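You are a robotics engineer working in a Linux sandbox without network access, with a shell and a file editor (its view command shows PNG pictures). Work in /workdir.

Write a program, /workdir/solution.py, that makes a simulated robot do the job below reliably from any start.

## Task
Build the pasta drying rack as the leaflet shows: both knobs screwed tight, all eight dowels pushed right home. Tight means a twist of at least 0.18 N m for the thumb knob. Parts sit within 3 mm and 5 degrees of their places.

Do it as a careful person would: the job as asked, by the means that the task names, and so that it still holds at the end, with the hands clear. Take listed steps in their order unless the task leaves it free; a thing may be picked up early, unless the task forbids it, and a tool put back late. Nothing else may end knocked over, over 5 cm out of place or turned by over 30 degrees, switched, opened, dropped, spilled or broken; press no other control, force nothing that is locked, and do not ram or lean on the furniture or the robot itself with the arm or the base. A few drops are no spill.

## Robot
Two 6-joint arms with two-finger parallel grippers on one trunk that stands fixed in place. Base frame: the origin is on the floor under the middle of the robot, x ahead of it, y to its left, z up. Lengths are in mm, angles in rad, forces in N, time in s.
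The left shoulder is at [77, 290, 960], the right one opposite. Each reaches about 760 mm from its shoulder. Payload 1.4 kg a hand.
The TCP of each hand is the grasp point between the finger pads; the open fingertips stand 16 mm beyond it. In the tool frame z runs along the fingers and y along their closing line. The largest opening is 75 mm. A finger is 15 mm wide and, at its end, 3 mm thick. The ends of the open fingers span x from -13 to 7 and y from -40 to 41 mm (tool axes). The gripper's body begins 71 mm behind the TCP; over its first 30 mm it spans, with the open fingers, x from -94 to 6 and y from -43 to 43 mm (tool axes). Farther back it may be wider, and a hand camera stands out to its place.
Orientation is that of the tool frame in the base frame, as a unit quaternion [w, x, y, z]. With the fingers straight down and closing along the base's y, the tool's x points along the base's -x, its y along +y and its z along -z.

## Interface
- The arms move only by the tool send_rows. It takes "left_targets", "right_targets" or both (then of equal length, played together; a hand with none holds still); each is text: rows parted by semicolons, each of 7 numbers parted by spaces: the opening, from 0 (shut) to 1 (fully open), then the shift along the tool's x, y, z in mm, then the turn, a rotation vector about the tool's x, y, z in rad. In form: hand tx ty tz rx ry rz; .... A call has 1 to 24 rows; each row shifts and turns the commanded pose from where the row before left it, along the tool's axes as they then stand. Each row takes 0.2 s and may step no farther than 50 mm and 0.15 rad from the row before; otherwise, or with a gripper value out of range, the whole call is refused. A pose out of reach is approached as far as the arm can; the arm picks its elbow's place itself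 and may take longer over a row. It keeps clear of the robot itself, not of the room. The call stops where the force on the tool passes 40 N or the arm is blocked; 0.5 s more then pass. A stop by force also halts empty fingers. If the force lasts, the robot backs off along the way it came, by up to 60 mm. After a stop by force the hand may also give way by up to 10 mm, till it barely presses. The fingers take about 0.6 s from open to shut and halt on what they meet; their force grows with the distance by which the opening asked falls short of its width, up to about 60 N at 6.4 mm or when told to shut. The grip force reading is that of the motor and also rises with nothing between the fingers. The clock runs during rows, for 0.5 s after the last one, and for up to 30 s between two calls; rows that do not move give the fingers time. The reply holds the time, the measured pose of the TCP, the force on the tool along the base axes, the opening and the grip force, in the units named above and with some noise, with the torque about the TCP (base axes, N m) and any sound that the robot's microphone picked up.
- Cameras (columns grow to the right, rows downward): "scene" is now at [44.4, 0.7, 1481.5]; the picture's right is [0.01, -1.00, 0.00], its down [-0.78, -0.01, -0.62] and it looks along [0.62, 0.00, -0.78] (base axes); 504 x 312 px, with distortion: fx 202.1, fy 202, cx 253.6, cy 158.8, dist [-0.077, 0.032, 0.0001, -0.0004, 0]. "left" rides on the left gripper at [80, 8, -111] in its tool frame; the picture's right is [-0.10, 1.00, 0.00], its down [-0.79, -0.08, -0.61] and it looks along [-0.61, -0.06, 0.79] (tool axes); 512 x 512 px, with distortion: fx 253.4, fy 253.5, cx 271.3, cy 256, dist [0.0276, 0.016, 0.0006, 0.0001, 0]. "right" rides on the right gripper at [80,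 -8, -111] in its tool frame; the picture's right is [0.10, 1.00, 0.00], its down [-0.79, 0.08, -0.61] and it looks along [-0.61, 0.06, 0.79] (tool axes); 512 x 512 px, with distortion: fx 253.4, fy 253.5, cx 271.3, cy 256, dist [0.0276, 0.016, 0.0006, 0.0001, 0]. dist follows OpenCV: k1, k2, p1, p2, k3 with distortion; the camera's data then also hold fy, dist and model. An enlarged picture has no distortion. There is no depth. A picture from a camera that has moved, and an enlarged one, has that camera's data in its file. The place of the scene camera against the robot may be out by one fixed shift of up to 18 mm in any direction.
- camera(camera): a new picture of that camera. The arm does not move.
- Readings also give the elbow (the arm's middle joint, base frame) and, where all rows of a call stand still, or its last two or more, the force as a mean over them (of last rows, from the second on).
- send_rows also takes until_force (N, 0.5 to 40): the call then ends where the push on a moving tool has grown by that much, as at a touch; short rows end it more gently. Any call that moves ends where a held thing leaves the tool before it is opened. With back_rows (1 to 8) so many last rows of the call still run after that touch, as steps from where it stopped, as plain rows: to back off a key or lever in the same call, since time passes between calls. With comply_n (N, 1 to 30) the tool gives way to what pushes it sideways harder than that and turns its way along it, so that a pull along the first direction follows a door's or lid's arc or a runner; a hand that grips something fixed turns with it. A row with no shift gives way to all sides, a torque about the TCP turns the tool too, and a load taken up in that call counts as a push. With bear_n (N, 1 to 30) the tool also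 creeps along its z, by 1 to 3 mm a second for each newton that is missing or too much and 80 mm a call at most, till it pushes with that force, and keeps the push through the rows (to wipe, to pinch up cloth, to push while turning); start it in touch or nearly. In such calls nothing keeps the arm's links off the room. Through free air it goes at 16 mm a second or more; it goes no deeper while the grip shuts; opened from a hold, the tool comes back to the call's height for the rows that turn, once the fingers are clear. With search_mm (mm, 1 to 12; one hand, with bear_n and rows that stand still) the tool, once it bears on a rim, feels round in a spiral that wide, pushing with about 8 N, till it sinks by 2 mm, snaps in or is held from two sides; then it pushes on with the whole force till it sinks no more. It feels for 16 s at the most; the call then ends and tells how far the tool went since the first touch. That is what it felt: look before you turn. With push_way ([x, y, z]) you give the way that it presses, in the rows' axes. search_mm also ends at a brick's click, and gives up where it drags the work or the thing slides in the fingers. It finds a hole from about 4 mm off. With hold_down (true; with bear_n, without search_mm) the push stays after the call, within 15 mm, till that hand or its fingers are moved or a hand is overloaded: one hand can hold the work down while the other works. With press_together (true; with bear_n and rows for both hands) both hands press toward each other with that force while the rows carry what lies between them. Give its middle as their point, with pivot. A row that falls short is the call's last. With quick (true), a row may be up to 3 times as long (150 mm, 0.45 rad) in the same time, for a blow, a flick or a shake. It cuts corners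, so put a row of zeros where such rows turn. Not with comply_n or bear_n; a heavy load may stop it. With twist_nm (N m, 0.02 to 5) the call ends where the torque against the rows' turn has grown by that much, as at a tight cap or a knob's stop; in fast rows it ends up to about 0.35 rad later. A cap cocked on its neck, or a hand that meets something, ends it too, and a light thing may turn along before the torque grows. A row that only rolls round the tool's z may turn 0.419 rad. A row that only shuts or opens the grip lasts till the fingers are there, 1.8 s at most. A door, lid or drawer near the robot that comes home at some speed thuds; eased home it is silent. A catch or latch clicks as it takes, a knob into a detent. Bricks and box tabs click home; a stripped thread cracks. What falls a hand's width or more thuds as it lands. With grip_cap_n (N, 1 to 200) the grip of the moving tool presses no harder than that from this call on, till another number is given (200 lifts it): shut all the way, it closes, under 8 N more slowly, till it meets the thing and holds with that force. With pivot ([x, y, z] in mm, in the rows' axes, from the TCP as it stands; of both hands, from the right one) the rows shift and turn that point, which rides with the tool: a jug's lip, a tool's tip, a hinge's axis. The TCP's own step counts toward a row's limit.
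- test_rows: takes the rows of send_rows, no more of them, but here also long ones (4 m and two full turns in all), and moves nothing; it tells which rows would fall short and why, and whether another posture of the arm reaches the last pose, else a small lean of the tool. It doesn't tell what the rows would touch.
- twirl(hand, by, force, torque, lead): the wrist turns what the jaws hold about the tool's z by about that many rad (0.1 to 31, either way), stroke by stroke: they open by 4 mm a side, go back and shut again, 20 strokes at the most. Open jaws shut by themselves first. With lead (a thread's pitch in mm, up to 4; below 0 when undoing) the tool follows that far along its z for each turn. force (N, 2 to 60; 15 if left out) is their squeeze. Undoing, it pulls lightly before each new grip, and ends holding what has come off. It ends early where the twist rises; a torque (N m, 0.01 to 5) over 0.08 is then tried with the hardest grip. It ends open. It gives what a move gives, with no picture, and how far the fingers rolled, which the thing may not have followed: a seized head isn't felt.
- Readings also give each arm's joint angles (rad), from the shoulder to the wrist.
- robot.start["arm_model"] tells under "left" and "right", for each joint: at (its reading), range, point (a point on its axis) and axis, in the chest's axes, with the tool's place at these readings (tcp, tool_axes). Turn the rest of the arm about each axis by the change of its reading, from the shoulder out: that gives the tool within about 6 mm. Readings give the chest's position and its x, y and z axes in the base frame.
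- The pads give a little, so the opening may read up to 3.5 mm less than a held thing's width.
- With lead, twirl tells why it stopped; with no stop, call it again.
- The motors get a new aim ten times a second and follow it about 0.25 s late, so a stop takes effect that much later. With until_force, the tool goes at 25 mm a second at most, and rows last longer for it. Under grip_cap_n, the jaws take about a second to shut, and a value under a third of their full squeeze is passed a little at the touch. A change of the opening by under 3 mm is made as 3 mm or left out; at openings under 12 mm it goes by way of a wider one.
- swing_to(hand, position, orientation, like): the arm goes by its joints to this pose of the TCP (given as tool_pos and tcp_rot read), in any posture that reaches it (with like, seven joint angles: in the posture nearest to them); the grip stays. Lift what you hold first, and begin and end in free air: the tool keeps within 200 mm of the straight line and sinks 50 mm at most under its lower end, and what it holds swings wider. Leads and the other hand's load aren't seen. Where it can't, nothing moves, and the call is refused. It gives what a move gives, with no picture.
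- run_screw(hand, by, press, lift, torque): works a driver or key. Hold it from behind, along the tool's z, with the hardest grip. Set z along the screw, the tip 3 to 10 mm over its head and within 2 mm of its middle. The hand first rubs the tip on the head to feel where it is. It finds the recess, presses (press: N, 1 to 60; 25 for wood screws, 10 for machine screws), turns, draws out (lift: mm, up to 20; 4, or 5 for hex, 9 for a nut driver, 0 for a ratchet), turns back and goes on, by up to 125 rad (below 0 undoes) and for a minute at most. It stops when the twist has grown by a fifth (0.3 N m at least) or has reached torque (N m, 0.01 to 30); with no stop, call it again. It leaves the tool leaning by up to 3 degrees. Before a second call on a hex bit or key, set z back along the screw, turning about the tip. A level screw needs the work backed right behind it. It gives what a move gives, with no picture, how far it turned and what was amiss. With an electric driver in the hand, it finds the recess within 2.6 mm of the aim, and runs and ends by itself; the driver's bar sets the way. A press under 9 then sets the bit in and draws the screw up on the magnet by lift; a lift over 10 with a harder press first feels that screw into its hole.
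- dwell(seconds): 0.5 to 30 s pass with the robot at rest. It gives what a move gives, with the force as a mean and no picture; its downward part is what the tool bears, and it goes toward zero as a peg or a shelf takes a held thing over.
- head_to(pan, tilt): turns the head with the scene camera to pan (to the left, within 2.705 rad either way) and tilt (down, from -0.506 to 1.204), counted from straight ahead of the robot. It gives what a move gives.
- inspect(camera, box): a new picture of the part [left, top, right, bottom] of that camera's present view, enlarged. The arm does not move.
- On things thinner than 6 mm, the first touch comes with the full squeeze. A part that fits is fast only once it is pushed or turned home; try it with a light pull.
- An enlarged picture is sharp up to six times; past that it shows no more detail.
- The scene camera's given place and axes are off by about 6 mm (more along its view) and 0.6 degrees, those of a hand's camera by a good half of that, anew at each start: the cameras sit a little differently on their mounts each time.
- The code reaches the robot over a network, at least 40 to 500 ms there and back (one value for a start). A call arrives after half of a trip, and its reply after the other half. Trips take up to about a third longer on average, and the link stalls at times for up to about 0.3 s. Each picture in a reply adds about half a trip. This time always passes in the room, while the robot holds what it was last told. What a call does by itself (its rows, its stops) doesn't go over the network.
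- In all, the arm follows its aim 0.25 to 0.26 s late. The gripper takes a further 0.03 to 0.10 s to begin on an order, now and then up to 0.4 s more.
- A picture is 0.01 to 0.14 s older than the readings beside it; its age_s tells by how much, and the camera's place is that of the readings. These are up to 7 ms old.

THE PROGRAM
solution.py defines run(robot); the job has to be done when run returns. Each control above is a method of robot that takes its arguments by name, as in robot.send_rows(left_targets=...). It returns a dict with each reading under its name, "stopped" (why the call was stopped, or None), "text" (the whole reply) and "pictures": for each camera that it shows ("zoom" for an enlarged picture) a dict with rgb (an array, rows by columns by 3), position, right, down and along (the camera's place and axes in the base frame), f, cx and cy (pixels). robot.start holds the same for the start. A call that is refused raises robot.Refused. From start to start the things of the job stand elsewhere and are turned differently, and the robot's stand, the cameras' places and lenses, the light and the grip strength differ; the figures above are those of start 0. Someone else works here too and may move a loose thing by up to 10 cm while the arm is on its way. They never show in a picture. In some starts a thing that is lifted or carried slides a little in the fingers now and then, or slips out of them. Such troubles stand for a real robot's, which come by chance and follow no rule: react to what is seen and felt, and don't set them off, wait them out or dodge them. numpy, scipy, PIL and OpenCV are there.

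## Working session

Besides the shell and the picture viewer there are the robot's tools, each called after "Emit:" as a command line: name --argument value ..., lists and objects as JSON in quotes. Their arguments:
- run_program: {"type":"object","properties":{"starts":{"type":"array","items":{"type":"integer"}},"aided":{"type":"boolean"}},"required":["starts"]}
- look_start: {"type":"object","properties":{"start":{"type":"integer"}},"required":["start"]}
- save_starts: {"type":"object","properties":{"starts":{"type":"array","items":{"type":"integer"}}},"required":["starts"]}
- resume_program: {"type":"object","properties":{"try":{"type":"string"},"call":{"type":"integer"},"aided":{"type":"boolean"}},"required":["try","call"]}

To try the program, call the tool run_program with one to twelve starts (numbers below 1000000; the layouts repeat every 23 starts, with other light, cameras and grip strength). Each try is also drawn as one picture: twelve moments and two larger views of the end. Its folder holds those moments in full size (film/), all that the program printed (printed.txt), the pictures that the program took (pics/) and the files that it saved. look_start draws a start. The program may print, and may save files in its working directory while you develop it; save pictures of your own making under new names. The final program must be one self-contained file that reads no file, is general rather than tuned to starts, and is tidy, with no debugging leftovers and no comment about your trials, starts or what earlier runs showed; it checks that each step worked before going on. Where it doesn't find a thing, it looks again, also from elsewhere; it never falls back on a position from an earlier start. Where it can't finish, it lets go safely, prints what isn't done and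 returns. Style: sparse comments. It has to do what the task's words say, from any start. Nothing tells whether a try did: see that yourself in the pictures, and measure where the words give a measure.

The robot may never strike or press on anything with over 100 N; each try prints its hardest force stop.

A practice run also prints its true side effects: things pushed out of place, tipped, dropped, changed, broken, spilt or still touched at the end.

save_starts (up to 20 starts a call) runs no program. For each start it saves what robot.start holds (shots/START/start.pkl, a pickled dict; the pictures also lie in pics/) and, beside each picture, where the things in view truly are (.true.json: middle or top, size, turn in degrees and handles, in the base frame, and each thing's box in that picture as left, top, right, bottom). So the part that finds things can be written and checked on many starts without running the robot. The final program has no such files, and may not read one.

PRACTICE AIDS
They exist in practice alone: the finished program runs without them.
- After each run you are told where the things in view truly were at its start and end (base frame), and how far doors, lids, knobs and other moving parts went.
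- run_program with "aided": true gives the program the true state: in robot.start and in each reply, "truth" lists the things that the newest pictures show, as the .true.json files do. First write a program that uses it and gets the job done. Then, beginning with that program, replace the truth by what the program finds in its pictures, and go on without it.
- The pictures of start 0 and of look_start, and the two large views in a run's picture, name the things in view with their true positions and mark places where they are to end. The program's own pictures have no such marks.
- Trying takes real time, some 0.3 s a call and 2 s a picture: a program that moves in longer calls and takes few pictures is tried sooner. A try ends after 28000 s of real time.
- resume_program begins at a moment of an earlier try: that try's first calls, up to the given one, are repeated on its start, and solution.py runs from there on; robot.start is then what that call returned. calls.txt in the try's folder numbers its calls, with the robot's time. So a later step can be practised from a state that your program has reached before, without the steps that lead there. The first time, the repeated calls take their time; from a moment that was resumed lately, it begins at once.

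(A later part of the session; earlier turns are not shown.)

```bash
cd /workdir/runs; awk '/STEP set_dowel/{n++} n==1' 044_start7/log.txt | cut -c1-190 | head -120
```

```text
STEP set_dowel [63.0, 1] call 568 t 968 real 782
   plan left dowel [326.81 336.09 767.25] 53 0 9 0.18
  fit207 [571] l2+s5 t=972 (0.3s) s=1.9 bo:1.00/127 do:0.95/150 do:0.98/106 do:1.00/22 do:0.96/93
  fit208 [571] l2+s5 t=972 (0.3s) s=2.0 bo:1.00/127 do:0.96/148 do:0.98/106 do:1.00/22 do:0.96/93
  fit209 [580] l1+r3+s5 t=987 (0.5s) s=1.1 do:0.93/119 fo:0.34/98 be:0.39/376 po:0.54/11 po:0.46/76 kn:0.25/45
  fit210 [580] l1+r3+s5 t=987 (0.5s) s=3.3 do:0.93/116 fo:0.39/98 be:0.41/378 po:0.52/11 po:0.68/68 kn:0.34/45
  fit211 [580] l1+r3+s5 t=987 (0.6s) s=2.4 do:0.82/106 fo:1.00/96 be:0.98/354 po:0.96/12 po:0.98/68 kn:0.94/41
   look dist 63.3 aside [-3.9  0.4 14.4] doubt 0.62 in hand [ 6.7 -0.1 13.8] [   0.2 -158.4    0. ]
  fit212 [583] l3+r3+s5 t=987 (0.3s) s=1.3 do:0.65/43 fo:1.00/33 be:0.99/350 po:0.98/40 kn:0.95/79
  fit213 [583] l3+r3+s5 t=987 (0.3s) s=1.7 do:0.71/41 fo:1.00/33 be:0.99/350 po:0.98/40 kn:0.95/79
   look dist 63.3 aside [-3.9  0.4 14.3] doubt 0.45 in hand [ 6.7 -0.  13.8] [   0.2 -158.4    0.1]
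  [584] F0 out 40.0 dist 38.8 aside [ 1.1 -0.1 -0.9] ang [-0.1 -0.  -0.2] trim [0. 0. 0.] [0. 0. 0.] F [-5.1  1.4 -2.6] w 10.9
  [585] F0 out 38.0 dist 38.6 aside [ 0.6 -0.1 -0.2] ang [-0.1 -0.1 -0.2] trim [ 0.4 -0.  -0.3] [-0.  -0.  -0.1] F [-2.7  0.6 -1.4] w 10.9
  [586] F0 out 36.0 dist 37.8 aside [-0.1  0.   0.4] ang [-0.1 -0.1 -0.1] trim [ 0.6 -0.1 -0.4] [-0.1 -0.1 -0.1] F [-1.7  1.3 -1.4] w 10.9
  [587] F0 out 34.0 dist 36.5 aside [-0.9  0.1 -1. ] ang [-0.1  0.1 -0.1] trim [ 0.5 -0.1 -0.2] [-0.1 -0.1 -0.1] F [-2.3  1.6 -1.7] w 10.9
  [588] F0 out 32.0 dist 34.5 aside [-0.1  0.  -1. ] ang [-0. -0. -0.] trim [ 0.2 -0.  -0.6] [-0.1 -0.1 -0.2] F [-0.4  0.9 -0.2] w 10.9
  [589] F0 out 30.0 dist 32.3 aside [ 0.6 -0.1  0. ] ang [ 0.1 -0.2  0. ] trim [ 0.2 -0.  -0.9] [-0.1 -0.1 -0.2] F [-2.1  0.7 -0.2] w 10.9
  [590] F0 out 28.0 dist 29.6 aside [ 0.4 -0.   0.3] ang [-0.   0.   0.2] trim [ 0.4 -0.  -0.9] [-0.1 -0.1 -0.2] F [-0.3  0.4  0.1] w 10.9
  [591] F0 out 26.0 dist 27.6 aside [ 1.  -0.1 -0.2] ang [ 0.1 -0.1  0.1] trim [ 0.6 -0.1 -0.8] [-0.1 -0.1 -0.1] F [-0.6  0.8 -0.9] w 10.9
  fit214 [594] l4+r4+s5 t=1002 (0.4s) s=1.1 do:0.58/58 fo:1.00/8 be:0.96/395 po:0.96/44 kn:0.92/90
  fit215 [594] l4+r4+s5 t=1002 (0.4s) s=1.7 do:0.68/52 fo:1.00/8 be:0.96/396 po:0.96/44 kn:0.92/89
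   look dist 30.6 aside [ 1.5 -0.2  3.3] doubt 0.61 in hand [ 8.6  0.1 12.1] [   1.1 -155.4    0. ]
  [595] F0 out 24.8 dist 22.5 aside [ 1.  -0.1  3. ] ang [ 0.7 -0.3  0.5] trim [ 0.9 -0.1 -0.1] [-0.8 -0.1 -0.2] F [-6.8  0.5 -2.8] w 10.9
  [596] F0 out 23.6 dist 22.8 aside [ 0.6 -0.1  2.7] ang [ 0.5 -0.2  0.3] trim [ 1.1 -0.1  0.6] [-0.7 -0.1 -0.1] F [-0.9 -0.3 -2. ] w 10.9
  [597] F0 out 22.4 dist 22.2 aside [-0.9  0.1 -0.4] ang [0.7 0.  0.2] trim [ 1.3 -0.1  1.2] [-0.6 -0.2  0. ] F [0.2 0.  0. ] w 10.9
  [598] F0 out 20.4 dist 21.4 aside [-1.2  0.1 -0.9] ang [0.7 0.  0.1] trim [ 1.3 -0.1  1.2] [-0.6 -0.2  0. ] F [-5.7  2.3 -1.5] w 10.9
  [599] F0 out 18.4 dist 20.6 aside [-2.2  0.2 -1.9] ang [ 0.6  0.1 -0.2] trim [ 1.3 -0.1  1.2] [-0.6 -0.2  0. ] F [-2.2  1.2 -1.3] w 10.9
  [600] F0 out 16.4 dist 19.5 aside [-1.8  0.2 -2.5] ang [ 0.7  0.2 -0.2] trim [ 1.3 -0.1  1.2] [-0.6 -0.2  0. ] F [0.1 1.  0.3] w 10.9
  [601] F0 out 14.4 dist 18.7 aside [-2.2  0.2 -3. ] ang [ 0.5  0.2 -0.5] trim [ 1.3 -0.1  1.2] [-0.6 -0.2  0. ] F [-2.5  1.5 -0.8] w 10.9
  [602] F0 out 12.4 dist 17.2 aside [-2.6  0.3 -3.2] ang [ 0.3  0.3 -0.6] trim [ 1.3 -0.1  1.2] [-0.6 -0.2  0. ] F [-2.7  2.3  0.1] w 10.9
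  [603] F0 out 10.4 dist 16.2 aside [-2.5  0.3 -3.2] ang [ 0.3  0.3 -0.5] trim [ 1.3 -0.1  1.2] [-0.6 -0.2  0. ] F [-1.6  1.8 -1.2] w 10.9
  [604] F0 out 8.4 dist 15.3 aside [-2.5  0.3 -3.5] ang [ 0.1  0.3 -0.8] trim [ 1.3 -0.1  1.2] [-0.6 -0.2  0. ] F [1.6 0.6 0.2] w 10.9
  [605] F0 out 13.8 dist 14.3 aside [-2.6  0.3 -5.4] ang [ 0.5  0.2 -0.3] trim [ 3.8 -0.4  4.7] [-0.6 -0.2  0. ] F [-2.4  1.2 -1.2] w 10.9
  fit216 [608] l5+r4+s5 t=1017 (0.4s) s=3.8 do:0.58/55 fo:1.00/9 be:0.96/401 po:0.76/32 kn:0.71/94
  fit217 [608] l5+r4+s5 t=1017 (0.8s) s=2.1 do:0.62/54 fo:0.21/8 be:0.96/405 po:1.00/33 kn:0.92/94
   look dist 17.2 aside [-2.   0.2 -3.1] doubt 0.50 in hand [ 8.6  0.1 10.9] [   1.6 -153.1   -0. ]
  [609] F0 out 21.2 dist 21.7 aside [-3.4  0.4 -4.8] ang [ 0.2  0.3 -0.2] trim [ 3.8 -0.4  4.7] [-0.6 -0.2  0. ] F [-1.4  1.5 -1.1] w 10.9
  [610] F0 out 35.0 dist 35.2 aside [-1.8  0.2  1.4] ang [ 0.4 -0.3 -0.4] trim [ 1.3 -0.1  1.2] [-0.6 -0.2  0. ] F [ 4.9 -1.2  2.2] w 10.9
  [611] F0 out 33.0 dist 34.5 aside [-1.7  0.2  0.7] ang [ 0.3 -0.2 -0.3] trim [ 0.6 -0.1  1.7] [-0.4 -0.3 -0.1] F [ 3.5 -0.3  1.5] w 10.9
  [612] F0 out 31.0 dist 31.7 aside [-0.4  0.   0.2] ang [ 0.3 -0.2  0.1] trim [ 0.  -0.   1.9] [-0.3 -0.4 -0.2] F [ 5.8 -0.9  1.3] w 10.9
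  [613] F0 out 29.0 dist 29.2 aside [ 1.  -0.1  1.1] ang [ 0.3 -0.2  0.3] trim [-0.1  0.   2. ] [-0.3 -0.4 -0.2] F [ 1.5 -0.6  0. ] w 10.9
  [614] F0 out 27.0 dist 27.0 aside [ 0.3 -0.   0.2] ang [0.2 0.3 0.3] trim [ 0.3 -0.   2.4] [-0.1 -0.5 -0.1] F [ 2.7 -0.5  1.8] w 10.9
  [615] F0 out 25.8 dist 25.7 aside [ 0.5 -0.1  0.7] ang [-0.  0.  0.] trim [ 0.3 -0.   2.4] [-0.1 -0.4 -0. ] F [-3.7  1.8 -3.1] w 10.9
  [616] F0 out 24.6 dist 24.7 aside [ 0.8 -0.1  0.7] ang [0. 0. 0.] trim [ 0.4 -0.1  2.6] [-0.1 -0.4 -0. ] F [-0.6  0.9  0.4] w 10.9
  [617] F0 out 23.4 dist 23.2 aside [ 1.2 -0.1  0.1] ang [0. 0. 0.] trim [ 0.6 -0.1  2.7] [-0.1 -0.4  0. ] F [-1.2 -0.2 -0.6] w 10.9
  [618] F0 out 22.2 dist 22.4 aside [ 0.5 -0.  -1.9] ang [0.3 0.3 0.1] trim [ 0.9 -0.1  2.7] [-0.1 -0.4  0. ] F [-1.4  0.9 -2.5] w 10.9
  [619] F0 out 20.2 dist 20.3 aside [-0.1  0.  -2.9] ang [0.3 0.4 0.1] trim [ 0.9 -0.1  2.7] [-0.1 -0.4  0. ] F [-1.6  0.4 -1.4] w 10.9
  [620] F0 out 18.2 dist 19.4 aside [-0.3  0.1 -3.1] ang [0.2 0.5 0. ] trim [ 0.9 -0.1  2.7] [-0.1 -0.4  0. ] F [-2.5  1.3 -1.3] w 10.9
  [621] F0 out 16.2 dist 17.7 aside [ 0.1  0.  -2.9] ang [0.2 0.5 0. ] trim [ 0.9 -0.1  2.7] [-0.1 -0.4  0. ] F [-1.6  1.7 -0.3] w 10.9
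  [622] F0 out 14.2 dist 15.7 aside [ 0.8 -0.1 -3. ] ang [0.2 0.3 0.1] trim [ 0.9 -0.1  2.7] [-0.1 -0.4  0. ] F [-2.2  0.6 -0.9] w 10.9
  [623] F0 out 12.2 dist 14.1 aside [ 0.9 -0.1 -2.3] ang [ 0.1  0.2 -0. ] trim [ 0.9 -0.1  2.7] [-0.1 -0.4  0. ] F [-2.4  1.6 -1.2] w 10.9
  [624] F0 out 12.6 dist 13.9 aside [-0.3  0.1 -4.7] ang [0.3 0.6 0. ] trim [-0.1 -0.   5. ] [-0.1 -0.4  0. ] F [-2.2  1.1 -0.7] w 10.9
  fit218 [627] l5+r4+s5 t=1038 (0.7s) s=1.1 do:0.54/64 fo:0.39/8 be:0.95/405 po:1.00/30 kn:0.94/96
  fit219 [627] l5+r4+s5 t=1038 (1.0s) s=1.2 do:0.59/63 fo:0.21/8 be:0.95/404 po:1.00/30 kn:0.94/96
   look dist 14.1 aside [-1.5  0.2 -7.3] doubt 0.36 in hand [ 8.7  0.1 11. ] [   1.6 -153.2   -0.1]
  [628] F0 out 9.6 dist 10.6 aside [-1.1  0.2 -5.2] ang [0.3 0.5 0. ] trim [-0.1 -0.   5. ] [-0.1 -0.4  0. ] F [ 2.5 -0.8  0.8] w 10.9
  [629] F0 out 6.6 dist 7.4 aside [-0.8  0.1 -5.2] ang [0.4 0.5 0. ] trim [-0.1 -0.   5. ] [-0.1 -0.4  0. ] F [-1.4  1.6 -0.8] w 10.9
  [630] F0 out 3.6 dist 4.1 aside [ 0.8 -0.  -5.3] ang [0.4 0.3 0. ] trim [-0.1 -0.   5. ] [-0.1 -0.4  0. ] F [-1.2  0.4 -1.2] w 10.9
  [631] F0 out 0.6 dist 2.0 aside [ 1.1 -0.1 -5. ] ang [ 0.4  0.3 -0. ] trim [-0.1 -0.   5. ] [-0.1 -0.4  0. ] F [1.7 0.1 0.4] w 10.9
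  [632] F0 out -2.4 dist -1.7 aside [ 1.7 -0.1 -5.9] ang [0.4 0.5 0. ] trim [-0.1 -0.   5. ] [-0.1 -0.4  0. ] F [-2.9  1.5 -1.5] w 10.9
  [633] F0.5 out -3.7 dist -5.5 aside [ 1.3 -0.1 -6.6] ang [0.5 0.4 0.4] trim [-0.1 -0.   5. ] [-0.1 -0.4  0. ] F [-2.8  2.1 -0.5] w 10.9
  [634] F0 out -7.0 dist -5.2 aside [ 0.7 -0.  -7. ] ang [ 0.5  0.4 -0. ] trim [-0.1 -0.   5. ] [-0.1 -0.4  0. ] F [ 4.4 -0.2  2.3] w 10.9
  fit220 [637] l5+r4+s5 t=1048 (0.7s) s=1.5 do:0.86/37 fo:0.19/8 be:0.93/387 po:0.96/39 kn:0.91/95
  fit221 [637] l5+r4+s5 t=1048 (0.6s) s=1.1 do:0.85/36 fo:0.19/8 be:0.92/388 po:0.96/39 kn:0.91/95
   look dist -5.7 aside [ 1.8 -0.1 -6.4] doubt 0.41 in hand [ 8.8  0.1 11. ] [   1.5 -153.1   -0. ]
  [638] HEARD ['heard: thud']
  fit222 [643] l2+r3+s5 t=1056 (0.8s) s=3.3 fo:0.88/98 be:0.98/503 po:0.99/69 po:0.98/24 do:0.27/140 kn:1.00/4 kn:0.94/99
  fit223 [643] l2+r3+s5 t=1056 (0.7s) s=1.4 fo:0.95/98 be:0.98/503 po:0.97/70 po:0.98/24 do:0.30/140 kn:1.00/4 kn:0.96/99
   at lose:68 < standing_out:62 < set_dowel:271 < step:88 call 643
TROUBLE the dowel has left its place
STEP recover [] call 643 t 1056 real 856
  fit224 [650] s2+s2+s2 t=1068 (0.3s) s=1.6 fo:1.00/163 be:0.91/168 po:0.97/49 kn:0.93/49
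  fit225 [650] s2+s2+s2 t=1068 (0.3s) s=1.4 fo:1.00/162 be:0.95/168 po:0.95/48 kn:0.83/49
  fit226 [650] s2+s2+s2 t=1068 (0.1s) s=0.3 do:0.96/61
  fit227 [650] s2+s2+s2 t=1068 (0.1s) s=0.1 do:0.96/61
  fit228 [650] s2+s2+s2 t=1068 (0.1s) s=0.1 do:0.78/61
  fit229 [650] s2+s2+s2 t=1068 (0.1s) s=0.1 do:0.79/61
  fit230 [650] s2+s2+s2 t=1068 (0.1s) s=0.1 do:0.92/59
  fit231 [650] s2+s2+s2 t=1068 (0.1s) s=0.1 do:0.94/59
  fit232 [650] s2+s2+s2 t=1068 (0.1s) s=0.1 do:0.88/59
  fit233 [650] s2+s2+s2 t=1068 (0.1s) s=0.1 do:0.88/59
  fit234 [650] s2+s2+s2 t=1068 (0.1s) s=0.2 do:0.91/59
  fit235 [650] s2+s2+s2 t=1068 (0.1s) s=0.1 do:0.89/59
  fit236 [650] s2+s2+s2 t=1068 (0.1s) s=0.2 do:0.94/60
  fit237 [650] s2+s2+s2 t=1068 (0.1s) s=0.3 do:0.92/60
  fit238 [650] s2+s2+s2 t=1068 (0.1s) s=0.3 do:0.87/57
  fit239 [650] s2+s2+s2 t=1068 (0.1s) s=0.1 do:0.89/57
  fit240 [650] s2+s2+s2 t=1068 (0.1s) s=1.3 do:0.79/72
  fit241 [650] s2+s2+s2 t=1068 (0.1s) s=1.5 do:0.56/71
   sighting dowel 0.95 2 False 0.79 72 [489.12 167.64 758.98]
```

```bash
cd /workdir/runs; awk '/STEP set_dowel/{n++} n==1' 044_start4/log.txt | cut -c1-170 | sed -n 1,110p
```

```text
STEP set_dowel [63.0, 1] call 625 t 926 real 767
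   plan left dowel [435.97 322.93 765.29] 53 0 10 0.15
  fit220 [628] l2+s5 t=930 (0.3s) s=2.2 bo:0.98/135 do:0.91/146 do:0.99/75 do:0.63/106 do:0.88/66
  fit221 [628] l2+s5 t=930 (0.3s) s=2.2 bo:0.98/135 do:0.93/147 do:0.99/75 do:0.62/106 do:0.88/66
  fit222 [637] l1+r4+s5 t=944 (0.7s) s=9.5 do:0.91/104 fo:1.00/112 be:0.96/342 po:0.83/45 po:0.98/23 kn:0.27/19 kn:0.96/44
  fit223 [637] l1+r4+s5 t=944 (0.3s) s=3.5 do:0.95/104 fo:0.99/113 be:0.99/342 po:0.92/46 po:0.98/23 kn:1.00/12 kn:0.95/44
  fit224 [637] l1+r4+s5 t=944 (0.4s) s=1.6 do:0.93/105 fo:0.99/113 be:0.99/342 po:0.92/46 po:0.98/23 kn:0.99/12 kn:0.95/44
   look dist 53.9 aside [0.2 0.  2.6] doubt 0.52 in hand [2.6 0.1 5.5] [  -0.2 -165.2    0.1]
  fit225 [640] l4+r4+s5 t=944 (0.3s) s=1.6 do:1.00/38 fo:1.00/29 be:0.99/354 po:0.96/39 kn:0.95/85
  fit226 [640] l4+r4+s5 t=944 (0.4s) s=1.5 do:0.98/37 fo:1.00/29 be:0.99/354 po:0.96/39 kn:0.94/85
   look dist 53.9 aside [0.2 0.  2.4] doubt 0.38 in hand [2.6 0.1 5.5] [  -0.2 -165.2    0.2]
  [641] F0 out 40.0 dist 41.8 aside [ 0.1 -0.  -1.3] ang [-0.   0.4 -0.6] trim [0. 0. 0.] [0. 0. 0.] F [ 0.  -0.3  1.2] w 10.9
  [642] F0 out 38.0 dist 40.2 aside [-0.1  0.   1.1] ang [-0.1  0.1 -0.4] trim [ 0.  -0.  -0.4] [-0.   0.1 -0.2] F [-3.4  1.1 -1.2] w 10.9
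  [643] F0 out 36.0 dist 37.7 aside [-1.   0.  -0.2] ang [-0.1  0.2 -0.2] trim [-0.  -0.  -0.1] [-0.   0.2 -0.4] F [-5.3  3.5 -1.9] w 10.9
  [644] F0 out 34.0 dist 35.0 aside [ 0.  -0.  -1.5] ang [ 0.4 -0.2  0.2] trim [-0.4  0.  -0.1] [-0.1  0.2 -0.5] F [-3.7  1.6 -2.4] w 10.9
  [645] F0 out 32.0 dist 34.1 aside [-0.2 -0.  -0.8] ang [-0.1 -0.   0.2] trim [-0.3  0.  -0.7] [ 0.1  0.2 -0.4] F [ 0.3 -0.8  1.4] w 10.9
  [646] F0 out 30.0 dist 31.0 aside [ 1.3 -0.  -0.6] ang [ 0.1 -0.1  0.4] trim [-0.4  0.  -0.9] [ 0.   0.2 -0.3] F [-0.6  0.7  1.4] w 10.9
  [647] F0 out 28.0 dist 29.1 aside [ 0.7 -0.   1.4] ang [-0.1 -0.2  0.4] trim [ 0.  -0.  -1.1] [ 0.1  0.1 -0.2] F [-4.   2.7 -0.9] w 10.9
  [648] F0 out 26.0 dist 26.7 aside [ 1.2 -0.  -0.2] ang [0.  0.  0.4] trim [ 0.3 -0.  -0.6] [ 0.  0. -0.] F [-0.5  1.   0.7] w 10.9
  fit227 [651] l4+r4+s5 t=956 (0.4s) s=1.1 do:0.96/29 fo:1.00/19 be:0.99/373 po:0.91/25 kn:0.95/91
  fit228 [651] l4+r4+s5 t=956 (0.3s) s=1.2 do:0.97/28 fo:1.00/19 be:0.99/373 po:0.90/25 kn:0.94/91
   look dist 27.1 aside [ 1.2 -0.   0.4] doubt 0.31 in hand [2.6 0.1 5.4] [  -0.2 -165.1    0.2]
  [652] F0 out 24.8 dist 25.4 aside [ 0.3 -0.  -1. ] ang [ 0.2  0.  -0.1] trim [ 0.6 -0.  -0.6] [0. 0. 0.] F [-2.4  0.4 -0.3] w 10.9
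  [653] F0 out 23.6 dist 24.6 aside [-0.6  0.  -0.2] ang [ 0.2  0.  -0.1] trim [ 0.6 -0.  -0.8] [0.1 0.  0. ] F [-3.3  1.6 -0.2] w 10.9
  [654] F0 out 22.4 dist 23.3 aside [-0.  -0.  -0.4] ang [0.1 0.  0.1] trim [ 0.5 -0.  -0.8] [ 0.1  0.  -0. ] F [-2.5  0.8 -0.8] w 10.9
  [655] F0 out 21.2 dist 22.0 aside [ 0.3 -0.   0.3] ang [ 0.1 -0.1 -0.1] trim [ 0.5 -0.  -0.9] [0.1 0.  0. ] F [-2.1  1.  -1.9] w 10.9
  [656] F0 out 19.2 dist 20.3 aside [-0.5  0.  -0.1] ang [ 0.2 -0.1 -0. ] trim [ 0.5 -0.  -0.9] [0.1 0.  0. ] F [-4.4  2.1 -0.8] w 10.9
  [657] F0 out 17.2 dist 18.3 aside [-0.2  0.   0.4] ang [ 0.1 -0.1 -0.1] trim [ 0.5 -0.  -0.9] [0.1 0.  0. ] F [-6.9  4.5 -3.2] w 10.9
  [658] F0 out 15.2 dist 17.4 aside [-0.2  0.   0.2] ang [-0.2 -0.2 -0.2] trim [ 0.5 -0.  -0.9] [0.1 0.  0. ] F [-8.   5.4 -3.8] w 10.9
  [659] F0 out 13.2 dist 17.0 aside [-0.1  0.  -0.2] ang [-0.1 -0.  -0.4] trim [ 0.5 -0.  -0.9] [0.1 0.  0. ] F [-1.   2.1 -0.2] w 10.9
  [660] F0 out 11.2 dist 15.8 aside [-0.2 -0.  -0.6] ang [-0.3 -0.2 -0.4] trim [ 0.5 -0.  -0.9] [0.1 0.  0. ] F [-2.2  3.4 -1.7] w 10.9
  [661] F0 out 9.2 dist 14.7 aside [-0.1 -0.  -0.7] ang [-0.5 -0.2 -0.5] trim [ 0.5 -0.  -0.9] [0.1 0.  0. ] F [-7.9  6.2 -4. ] w 10.9
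  [662] F0 out 13.2 dist 14.8 aside [ 0.4 -0.  -1. ] ang [-0.4 -0.2 -0.4] trim [ 0.6 -0.  -0.2] [0.1 0.  0. ] F [ 3.  -1.8  1.8] w 10.9
  fit229 [665] l4+r4+s5 t=968 (0.7s) s=5.9 do:0.86/26 fo:1.00/12 be:0.96/357 po:0.27/25 kn:0.60/86
  fit230 [665] l4+r4+s5 t=968 (0.7s) s=2.7 do:0.95/17 fo:0.39/13 be:0.96/355 po:0.71/25 kn:0.89/86
   look dist 18.6 aside [-1.8 -0.   4.9] doubt 2.09 in hand [3.7 0.1 8.9] [  -0.2 -163.7    0.1]
  [666] F0 out 22.6 dist 20.4 aside [-0.9  0.  -0.8] ang [-0.3  0.2 -0. ] trim [ 0.6 -0.  -0.2] [0.1 0.  0. ] F [ 8.7 -5.7  2.4] w 10.9
  [667] F0 out 35.0 dist 33.5 aside [-1.  -0.   4.6] ang [-0.5 -0.3  0. ] trim [ 0.5 -0.  -0.9] [0.1 0.  0. ] F [ 2.6 -2.  -0.7] w 10.9
  [668] F0 out 33.0 dist 33.7 aside [ 0.1 -0.   4. ] ang [-0.4 -0.2 -0. ] trim [ 0.1 -0.   0.7] [-0.  -0.1  0. ] F [ 1.   0.2 -0.8] w 10.9
  [669] F0 out 31.0 dist 32.5 aside [-0.2 -0.   1.3] ang [-0.1 -0.2 -0.1] trim [ 0.1 -0.   2.1] [-0.2 -0.1  0. ] F [ 4.1 -1.3  0.6] w 10.9
  [670] F0 out 29.0 dist 31.0 aside [ 0.1 -0.   0.9] ang [-0.1 -0.2 -0.1] trim [ 0.1 -0.   2.6] [-0.2 -0.2 -0. ] F [-1.5  1.9 -1.5] w 10.9
  [671] F0 out 27.0 dist 27.9 aside [-0.6  0.  -2.6] ang [ 0.2  0.2 -0.1] trim [ 0.1 -0.   2.9] [-0.3 -0.2 -0.1] F [-1.7  0.8 -1.4] w 10.9
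  [672] F0 out 25.8 dist 26.8 aside [-0.   0.  -2.4] ang [ 0.2 -0.  -0.1] trim [-0.1 -0.   2.3] [-0.2 -0.2 -0.1] F [-0.5  1.  -0.4] w 10.9
  [673] F0 out 24.6 dist 25.8 aside [ 0.3  0.  -2.4] ang [ 0.2 -0.  -0.1] trim [-0.1 -0.   1.8] [-0.2 -0.2 -0.1] F [-0.7  0.5 -0.4] w 10.9
  [674] F0 out 23.4 dist 24.6 aside [ 0.4  0.  -2.4] ang [ 0.3  0.1 -0.1] trim [ 0.  -0.   1.3] [-0.1 -0.2 -0.1] F [-2.9  1.6 -1.2] w 10.9
  [675] F0 out 22.2 dist 22.4 aside [ 0.3  0.  -3. ] ang [0.3 0.4 0.2] trim [ 0.1 -0.   0.7] [-0.1 -0.2 -0.1] F [ 5.3 -1.6  1.6] w 10.9
  [676] F0 out 20.2 dist 21.2 aside [ 0.7  0.  -1.4] ang [0.2 0.3 0.2] trim [ 0.1 -0.   0.7] [-0.1 -0.2 -0.1] F [-9.4  4.9 -3.6] w 10.9
  [677] F0 out 18.2 dist 20.2 aside [ 0.4  0.  -1.5] ang [ 0.2  0.3 -0. ] trim [ 0.1 -0.   0.7] [-0.1 -0.2 -0.1] F [-1.4  1.6 -0.4] w 10.9
  [678] F0 out 16.2 dist 19.1 aside [ 0.3  0.  -0.5] ang [ 0.   0.3 -0.1] trim [ 0.1 -0.   0.7] [-0.1 -0.2 -0.1] F [-2.2  2.2 -0.3] w 10.9
  [679] F0 out 14.2 dist 15.8 aside [-0.1  0.  -0.7] ang [ 0.1  0.4 -0.1] trim [ 0.1 -0.   0.7] [-0.1 -0.2 -0.1] F [-2.7  1.2 -0.6] w 10.9
  [680] F0 out 12.2 dist 14.1 aside [ 0.3  0.  -0.5] ang [ 0.1  0.4 -0.1] trim [ 0.1 -0.   0.7] [-0.1 -0.2 -0.1] F [-2.4  2.1 -1.2] w 10.9
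  [681] F0 out 12.6 dist 14.1 aside [ 0.3  0.  -0.6] ang [ 0.1  0.4 -0.1] trim [-0.2 -0.   1.2] [-0.1 -0.2 -0.1] F [-1.8  2.2 -1.4] w 10.9
  fit231 [684] l4+r4+s5 t=986 (0.7s) s=4.0 do:1.00/17 fo:0.40/10 be:0.99/358 po:0.52/43 kn:0.93/91
  fit232 [684] l4+r4+s5 t=986 (0.5s) s=1.7 do:0.95/17 fo:0.71/13 be:0.96/356 po:0.90/44 kn:0.93/92
   look dist 12.3 aside [-2.1 -0.   4.9] doubt 1.89 in hand [3.7 0.1 8.6] [  -0.1 -163.     0.1]
  [685] F0 out 9.6 dist 11.8 aside [-2.1 -0.   3.7] ang [-0.5  0.5 -0.2] trim [-0.2 -0.   1.2] [-0.1 -0.2 -0.1] F [-0.4  0.3 -1.9] w 10.9
  [686] F0 out 6.6 dist 11.5 aside [-2.  -0.   3.6] ang [-0.5  0.5 -0.3] trim [-0.2 -0.   1.2] [-0.1 -0.2 -0.1] F [-0.5  0.8 -1.9] w 10.9
  [687] F0 out 3.6 dist 10.5 aside [-1.6 -0.   3.8] ang [-0.8  0.4 -0.6] trim [-0.2 -0.   1.2] [-0.1 -0.2 -0.1] F [-7.2  4.2 -4. ] w 10.9
  [688] F0.5 out 8.5 dist 9.9 aside [-1.2 -0.   3.3] ang [-0.7  0.3 -0.4] trim [-0.2 -0.   1.2] [-0.1 -0.2 -0.1] F [ 0.5 -0.8 -1.6] w 10.9
  [689] F0 out 8.4 dist 10.4 aside [-1.5 -0.   3.5] ang [-0.7  0.4 -0.5] trim [-0.2 -0.   1.2] [-0.1 -0.2 -0.1] F [-0.8  1.5 -2.2] w 10.9
  fit233 [692] l4+r5+s5 t=993 (0.6s) s=3.9 do:0.96/20 fo:0.44/11 be:0.99/364 po:0.95/43 kn:0.96/89
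  fit234 [692] l4+r5+s5 t=993 (0.3s) s=3.0 do:0.94/21 fo:0.52/11 be:0.99/364 po:0.95/43 kn:0.92/85
   look dist 12.6 aside [-2.3 -0.   5.4] doubt 1.61 in hand [3.7 0.1 8.1] [   0.  -161.9    0.1]
  [693] F0.5 out 9.6 dist 10.7 aside [-2.4 -0.   4.3] ang [-0.4  0.4 -0.3] trim [ 1.  -0.  -2.1] [-0.1 -0.2 -0.1] F [ 8.9 -4.   1.2] w 10.9
  [695] F0 out 6.6 dist 10.1 aside [-1.6 -0.   5. ] ang [-0.3 -0.1 -0.4] trim [ 1.  -0.  -2.1] [-0.1 -0.2 -0.1] F [-1.6  1.3 -2.2] w 10.9
  [696] F0 out 3.6 dist 9.2 aside [-2.2 -0.   4.7] ang [-0.3 -0.2 -0.5] trim [ 1.  -0.  -2.1] [-0.1 -0.2 -0.1] F [ 0.5  1.3 -0.6] w 10.9
  [697] F0 out 0.6 dist 7.3 aside [-2.4 -0.   4.6] ang [-0.5  0.  -0.7] trim [ 1.  -0.  -2.1] [-0.1 -0.2 -0.1] F [-0.6  1.7 -1. ] w 10.9
  [698] F0.5 out 5.3 dist 7.1 aside [-2.5 -0.   4.3] ang [-0.4  0.1 -0.5] trim [ 1.  -0.  -2.1] [-0.1 -0.2 -0.1] F [ 0.8  1.7 -0.2] w 10.9
  [699] F0 out 5.6 dist 6.5 aside [-2.2 -0.   4.9] ang [-0.4  0.3 -0.2] trim [ 1.  -0.  -2.1] [-0.1 -0.2 -0.1] F [-2.8  2.2 -3.3] w 10.9
  fit235 [702] l4+r5+s5 t=1005 (0.5s) s=2.6 do:1.00/16 fo:0.57/11 be:0.99/368 po:0.96/48 kn:0.90/87
  fit236 [702] l4+r5+s5 t=1005 (1.1s) s=1.5 do:0.98/16 fo:0.45/11 be:0.98/368 po:0.98/48 kn:0.92/88
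   look dist 7.7 aside [-2.5 -0.   5.7] doubt 1.50 in hand [3.6 0.2 7.8] [   0.1 -161.2    0.1]
  [703] F0.5 out 4.7 dist 7.2 aside [-2.6 -0.   5.4] ang [-0.6  0.2 -0.4] trim [ 1.8  0.  -3.9] [-0.1 -0.2 -0.1] F [-0.3  0.4  1.5] w 10.9
  [705] F0 out 1.7 dist 5.7 aside [-2.1 -0.   5.2] ang [-0.4  0.2 -0.2] trim [ 1.8  0.  -3.9] [-0.1 -0.2 -0.1] F [-3.   2.8 -1.2] w 10.9
  [706] F0 out -1.3 dist 5.4 aside [-2.2 -0.   5. ] ang [-0.6  0.1 -0.3] trim [ 1.8  0.  -3.9] [-0.1 -0.2 -0.1] F [-5.2  3.3 -3.2] w 10.9
  [707] F0.5 out 3.4 dist 5.5 aside [-2.3 -0.   4.7] ang [-0.5  0.1 -0.3] trim [ 1.8  0.  -3.9] [-0.1 -0.2 -0.1] F [1.9 0.6 1.1] w 10.9
  [708] F0 out 4.0 dist 6.3 aside [-2.6 -0.   5.1] ang [-0.5  0.3 -0.3] trim [ 1.8  0.  -3.9] [-0.1 -0.2 -0.1] F [-6.3  3.1 -2.7] w 10.9
  fit237 [711] l4+r5+s5 t=1016 (0.4s) s=1.9 do:1.00/16 fo:0.53/10 be:1.00/364 po:0.94/47 kn:0.90/90
  fit238 [711] l4+r5+s5 t=1016 (0.4s) s=1.2 do:0.95/17 fo:0.48/10 be:0.99/365 po:0.89/47 kn:0.91/90
   look dist 7.0 aside [-2.6 -0.   6. ] doubt 1.43 in hand [3.6 0.2 7.5] [   0.2 -160.7    0.2]
  [712] F0.5 out 4.0 dist 5.2 aside [-1.9 -0.   4.9] ang [-0.4  0.2 -0.2] trim [ 2.2  0.  -4.9] [-0.1 -0.2 -0.1] F [ 3.9 -1.8  1.6] w 10.9
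  [714] F0 out 1.0 dist 5.1 aside [-2.  -0.   5.4] ang [-0.6 -0.1 -0.3] trim [ 2.2  0.  -4.9] [-0.1 -0.2 -0.1] F [-1.1  1.7 -0.5] w 10.9
  [715] F0 out -2.0 dist 4.5 aside [-2.5 -0.   5.1] ang [-0.6  0.1 -0.4] trim [ 2.2  0.  -4.9] [-0.1 -0.2 -0.1] F [-5.2  5.  -2.2] w 10.9
  [716] F0.5 out 2.5 dist 4.3 aside [-2.4 -0.   4.9] ang [-0.7  0.1 -0.2] trim [ 2.2  0.  -4.9] [-0.1 -0.2 -0.1] F [ 0.7 -0.7  2.3] w 10.9
  [717] F0 out 2.8 dist 5.1 aside [-3.2 -0.   5. ] ang [-0.5  0.2 -0.2] trim [ 2.2  0.  -4.9] [-0.1 -0.2 -0.1] F [-0.3  0.5  0.7] w 10.9
  fit239 [720] l4+r5+s5 t=1026 (0.4s) s=2.6 do:0.97/16 fo:0.66/10 be:0.99/368 po:0.96/45 kn:0.83/86
  fit240 [720] l4+r5+s5 t=1026 (0.4s) s=1.3 do:0.96/18 fo:0.55/10 be:0.99/365 po:0.90/47 kn:0.89/84
   look dist 6.2 aside [-2.9 -0.1  6.1] doubt 1.38 in hand [3.6 0.2 7.3] [   0.3 -160.3    0.2]
  [721] F0.5 out 3.2 dist 4.5 aside [-2.4 -0.1  5.1] ang [-0.4  0.3 -0.1] trim [ 2.5  0.  -5.5] [-0.1 -0.2 -0.1] F [ 2.5 -0.9  2.1] w 10.9
   at press_home:161 < set_dowel:269 < step:88 call 722
TROUBLE the dowel would not go home
STEP recover [] call 722 t 1033 real 877
  [723] F0 out 9.0 dist 8.4 aside [-2.9 -0.1  5.8] ang [-0.5  0.3  0.1] trim [ 2.5  0.  -5.5] [-0.1 -0.2 -0.1] F [ 3.7 -2.3  2. ] w 10.9
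  [724] F0 out 13.0 dist 9.9 aside [-2.9 -0.   5.1] ang [0.  0.5 0.2] trim [ 2.5  0.  -5.5] [-0.1 -0.2 -0.1] F [ 6.7 -4.6  1. ] w 10.9
  [725] F0 out 17.0 dist 12.3 aside [-3.1 -0.1  5.8] ang [0.2 0.5 0.3] trim [ 2.5  0.  -5.5] [-0.1 -0.2 -0.1] F [ 3.8 -1.4  1.3] w 10.9
  [726] F0 out 21.0 dist 14.2 aside [-3.1 -0.1  5.7] ang [0.5 0.6 0.5] trim [ 2.5  0.  -5.5] [-0.1 -0.2 -0.1] F [ 3.4 -3.1 -0.4] w 10.9
  [727] F0 out 25.0 dist 15.8 aside [-3.4 -0.   5.5] ang [1.  0.8 0.6] trim [ 2.5  0.  -5.5] [-0.1 -0.2 -0.1] F [-3.7 -0.6 -2.1] w 10.9
  [728] F0 out 29.0 dist 19.5 aside [-3.7 -0.   5.3] ang [1.1 0.7 0.5] trim [ 2.5  0.  -5.5] [-0.1 -0.2 -0.1] F [ 5.1 -5.2 -0.8] w 10.9
  [729] F0 out 33.0 dist 23.5 aside [-3.9 -0.   5. ] ang [1.2 0.6 0.4] trim [ 2.5  0.  -5.5] [-0.1 -0.2 -0.1] F [ 2.8 -2.8  0. ] w 10.9
  [730] F0 out 37.0 dist 27.4 aside [-3.9 -0.   4.7] ang [1.2 0.8 0.5] trim [ 2.5  0.  -5.5] [-0.1 -0.2 -0.1] F [ 3.7 -3.3  0.6] w 10.9
  [731] F0 out 41.0 dist 31.1 aside [-3.9 -0.   4.6] ang [1.2 0.7 0.6] trim [ 2.5  0.  -5.5] [-0.1 -0.2 -0.1] F [ 3.3 -3.5  0.1] w 10.9
  [732] F0 out 45.0 dist 34.6 aside [-3.7 -0.   4.2] ang [1.3 0.7 0.7] trim [ 2.5  0.  -5.5] [-0.1 -0.2 -0.1] F [ 4.7 -3.5  0.3] w 10.9
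  [733] F0 out 49.0 dist 37.7 aside [-3.5 -0.   4.3] ang [1.4 0.6 0.7] trim [ 2.5  0.  -5.5] [-0.1 -0.2 -0.1] F [ 2.8 -3.9 -0.5] w 10.9
  fit241 [740] s3+s3+s3 t=1053 (0.2s) s=0.7 fo:0.06/168 be:0.00/94 po:0.07/51 kn:0.00/38
  fit242 [740] s3+s3+s3 t=1053 (0.3s) s=1.0 fo:0.08/170 be:0.00/97 po:0.15/32 kn:0.00/45
  fit243 [740] s3+s3+s3 t=1053 (0.1s) s=2.8 do:0.37/61
  fit244 [740] s3+s3+s3 t=1053 (0.1s) s=2.0 do:0.75/59
  fit245 [740] s3+s3+s3 t=1053 (0.1s) s=2.2 do:0.31/60
  fit246 [740] s3+s3+s3 t=1053 (0.1s) s=1.0 do:0.54/59
  fit247 [740] s3+s3+s3 t=1053 (0.1s) s=1.8 do:0.21/61
```

```bash
cd /workdir/dev; cat show.py mont.py; python3 show.py 044_start7 211 215 217
```

```text
import sys,glob,cv2
from mont import montage
run=sorted(glob.glob("/workdir/runs/%s*"%sys.argv[1]))[0]
fs=[]
for a in sys.argv[2:]:
    if a.startswith('p'): fs+=sorted(glob.glob(run+'/pics/%03d_*.png'%int(a[1:])))
    elif '_' in a: n,i=a.split('_'); fs+=glob.glob(run+'/ov/%03d_%s.jpg'%(int(n),i))
    else: fs+=sorted(glob.glob(run+'/ov/%03d_*.jpg'%int(a)))
print([f.split('/')[-1] for f in fs])
montage([cv2.imread(f)[:,:,::-1] for f in fs],'m.png',3 if len(fs)!=4 else 2)
import numpy as np, cv2
def montage(ims,path,cols=3,scale=1):
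    ims=[cv2.resize(i,None,fx=scale,fy=scale,interpolation=cv2.INTER_AREA if scale<1 else cv2.INTER_CUBIC) for i in ims]
    h=max(i.shape[0] for i in ims); w=max(i.shape[1] for i in ims)
    rows=(len(ims)+cols-1)//cols
    W=np.zeros((rows*h,cols*w,3),np.uint8)
    for k,i in enumerate(ims): W[(k//cols)*h:(k//cols)*h+i.shape[0],(k%cols)*w:(k%cols)*w+i.shape[1]]=i
    cv2.imwrite('/workdir/pics/'+path,W[:,:,::-1])
['211_0.jpg', '211_1.jpg', '211_2.jpg', '215_0.jpg', '215_1.jpg', '215_2.jpg', '217_0.jpg', '217_1.jpg', '217_2.jpg']
```

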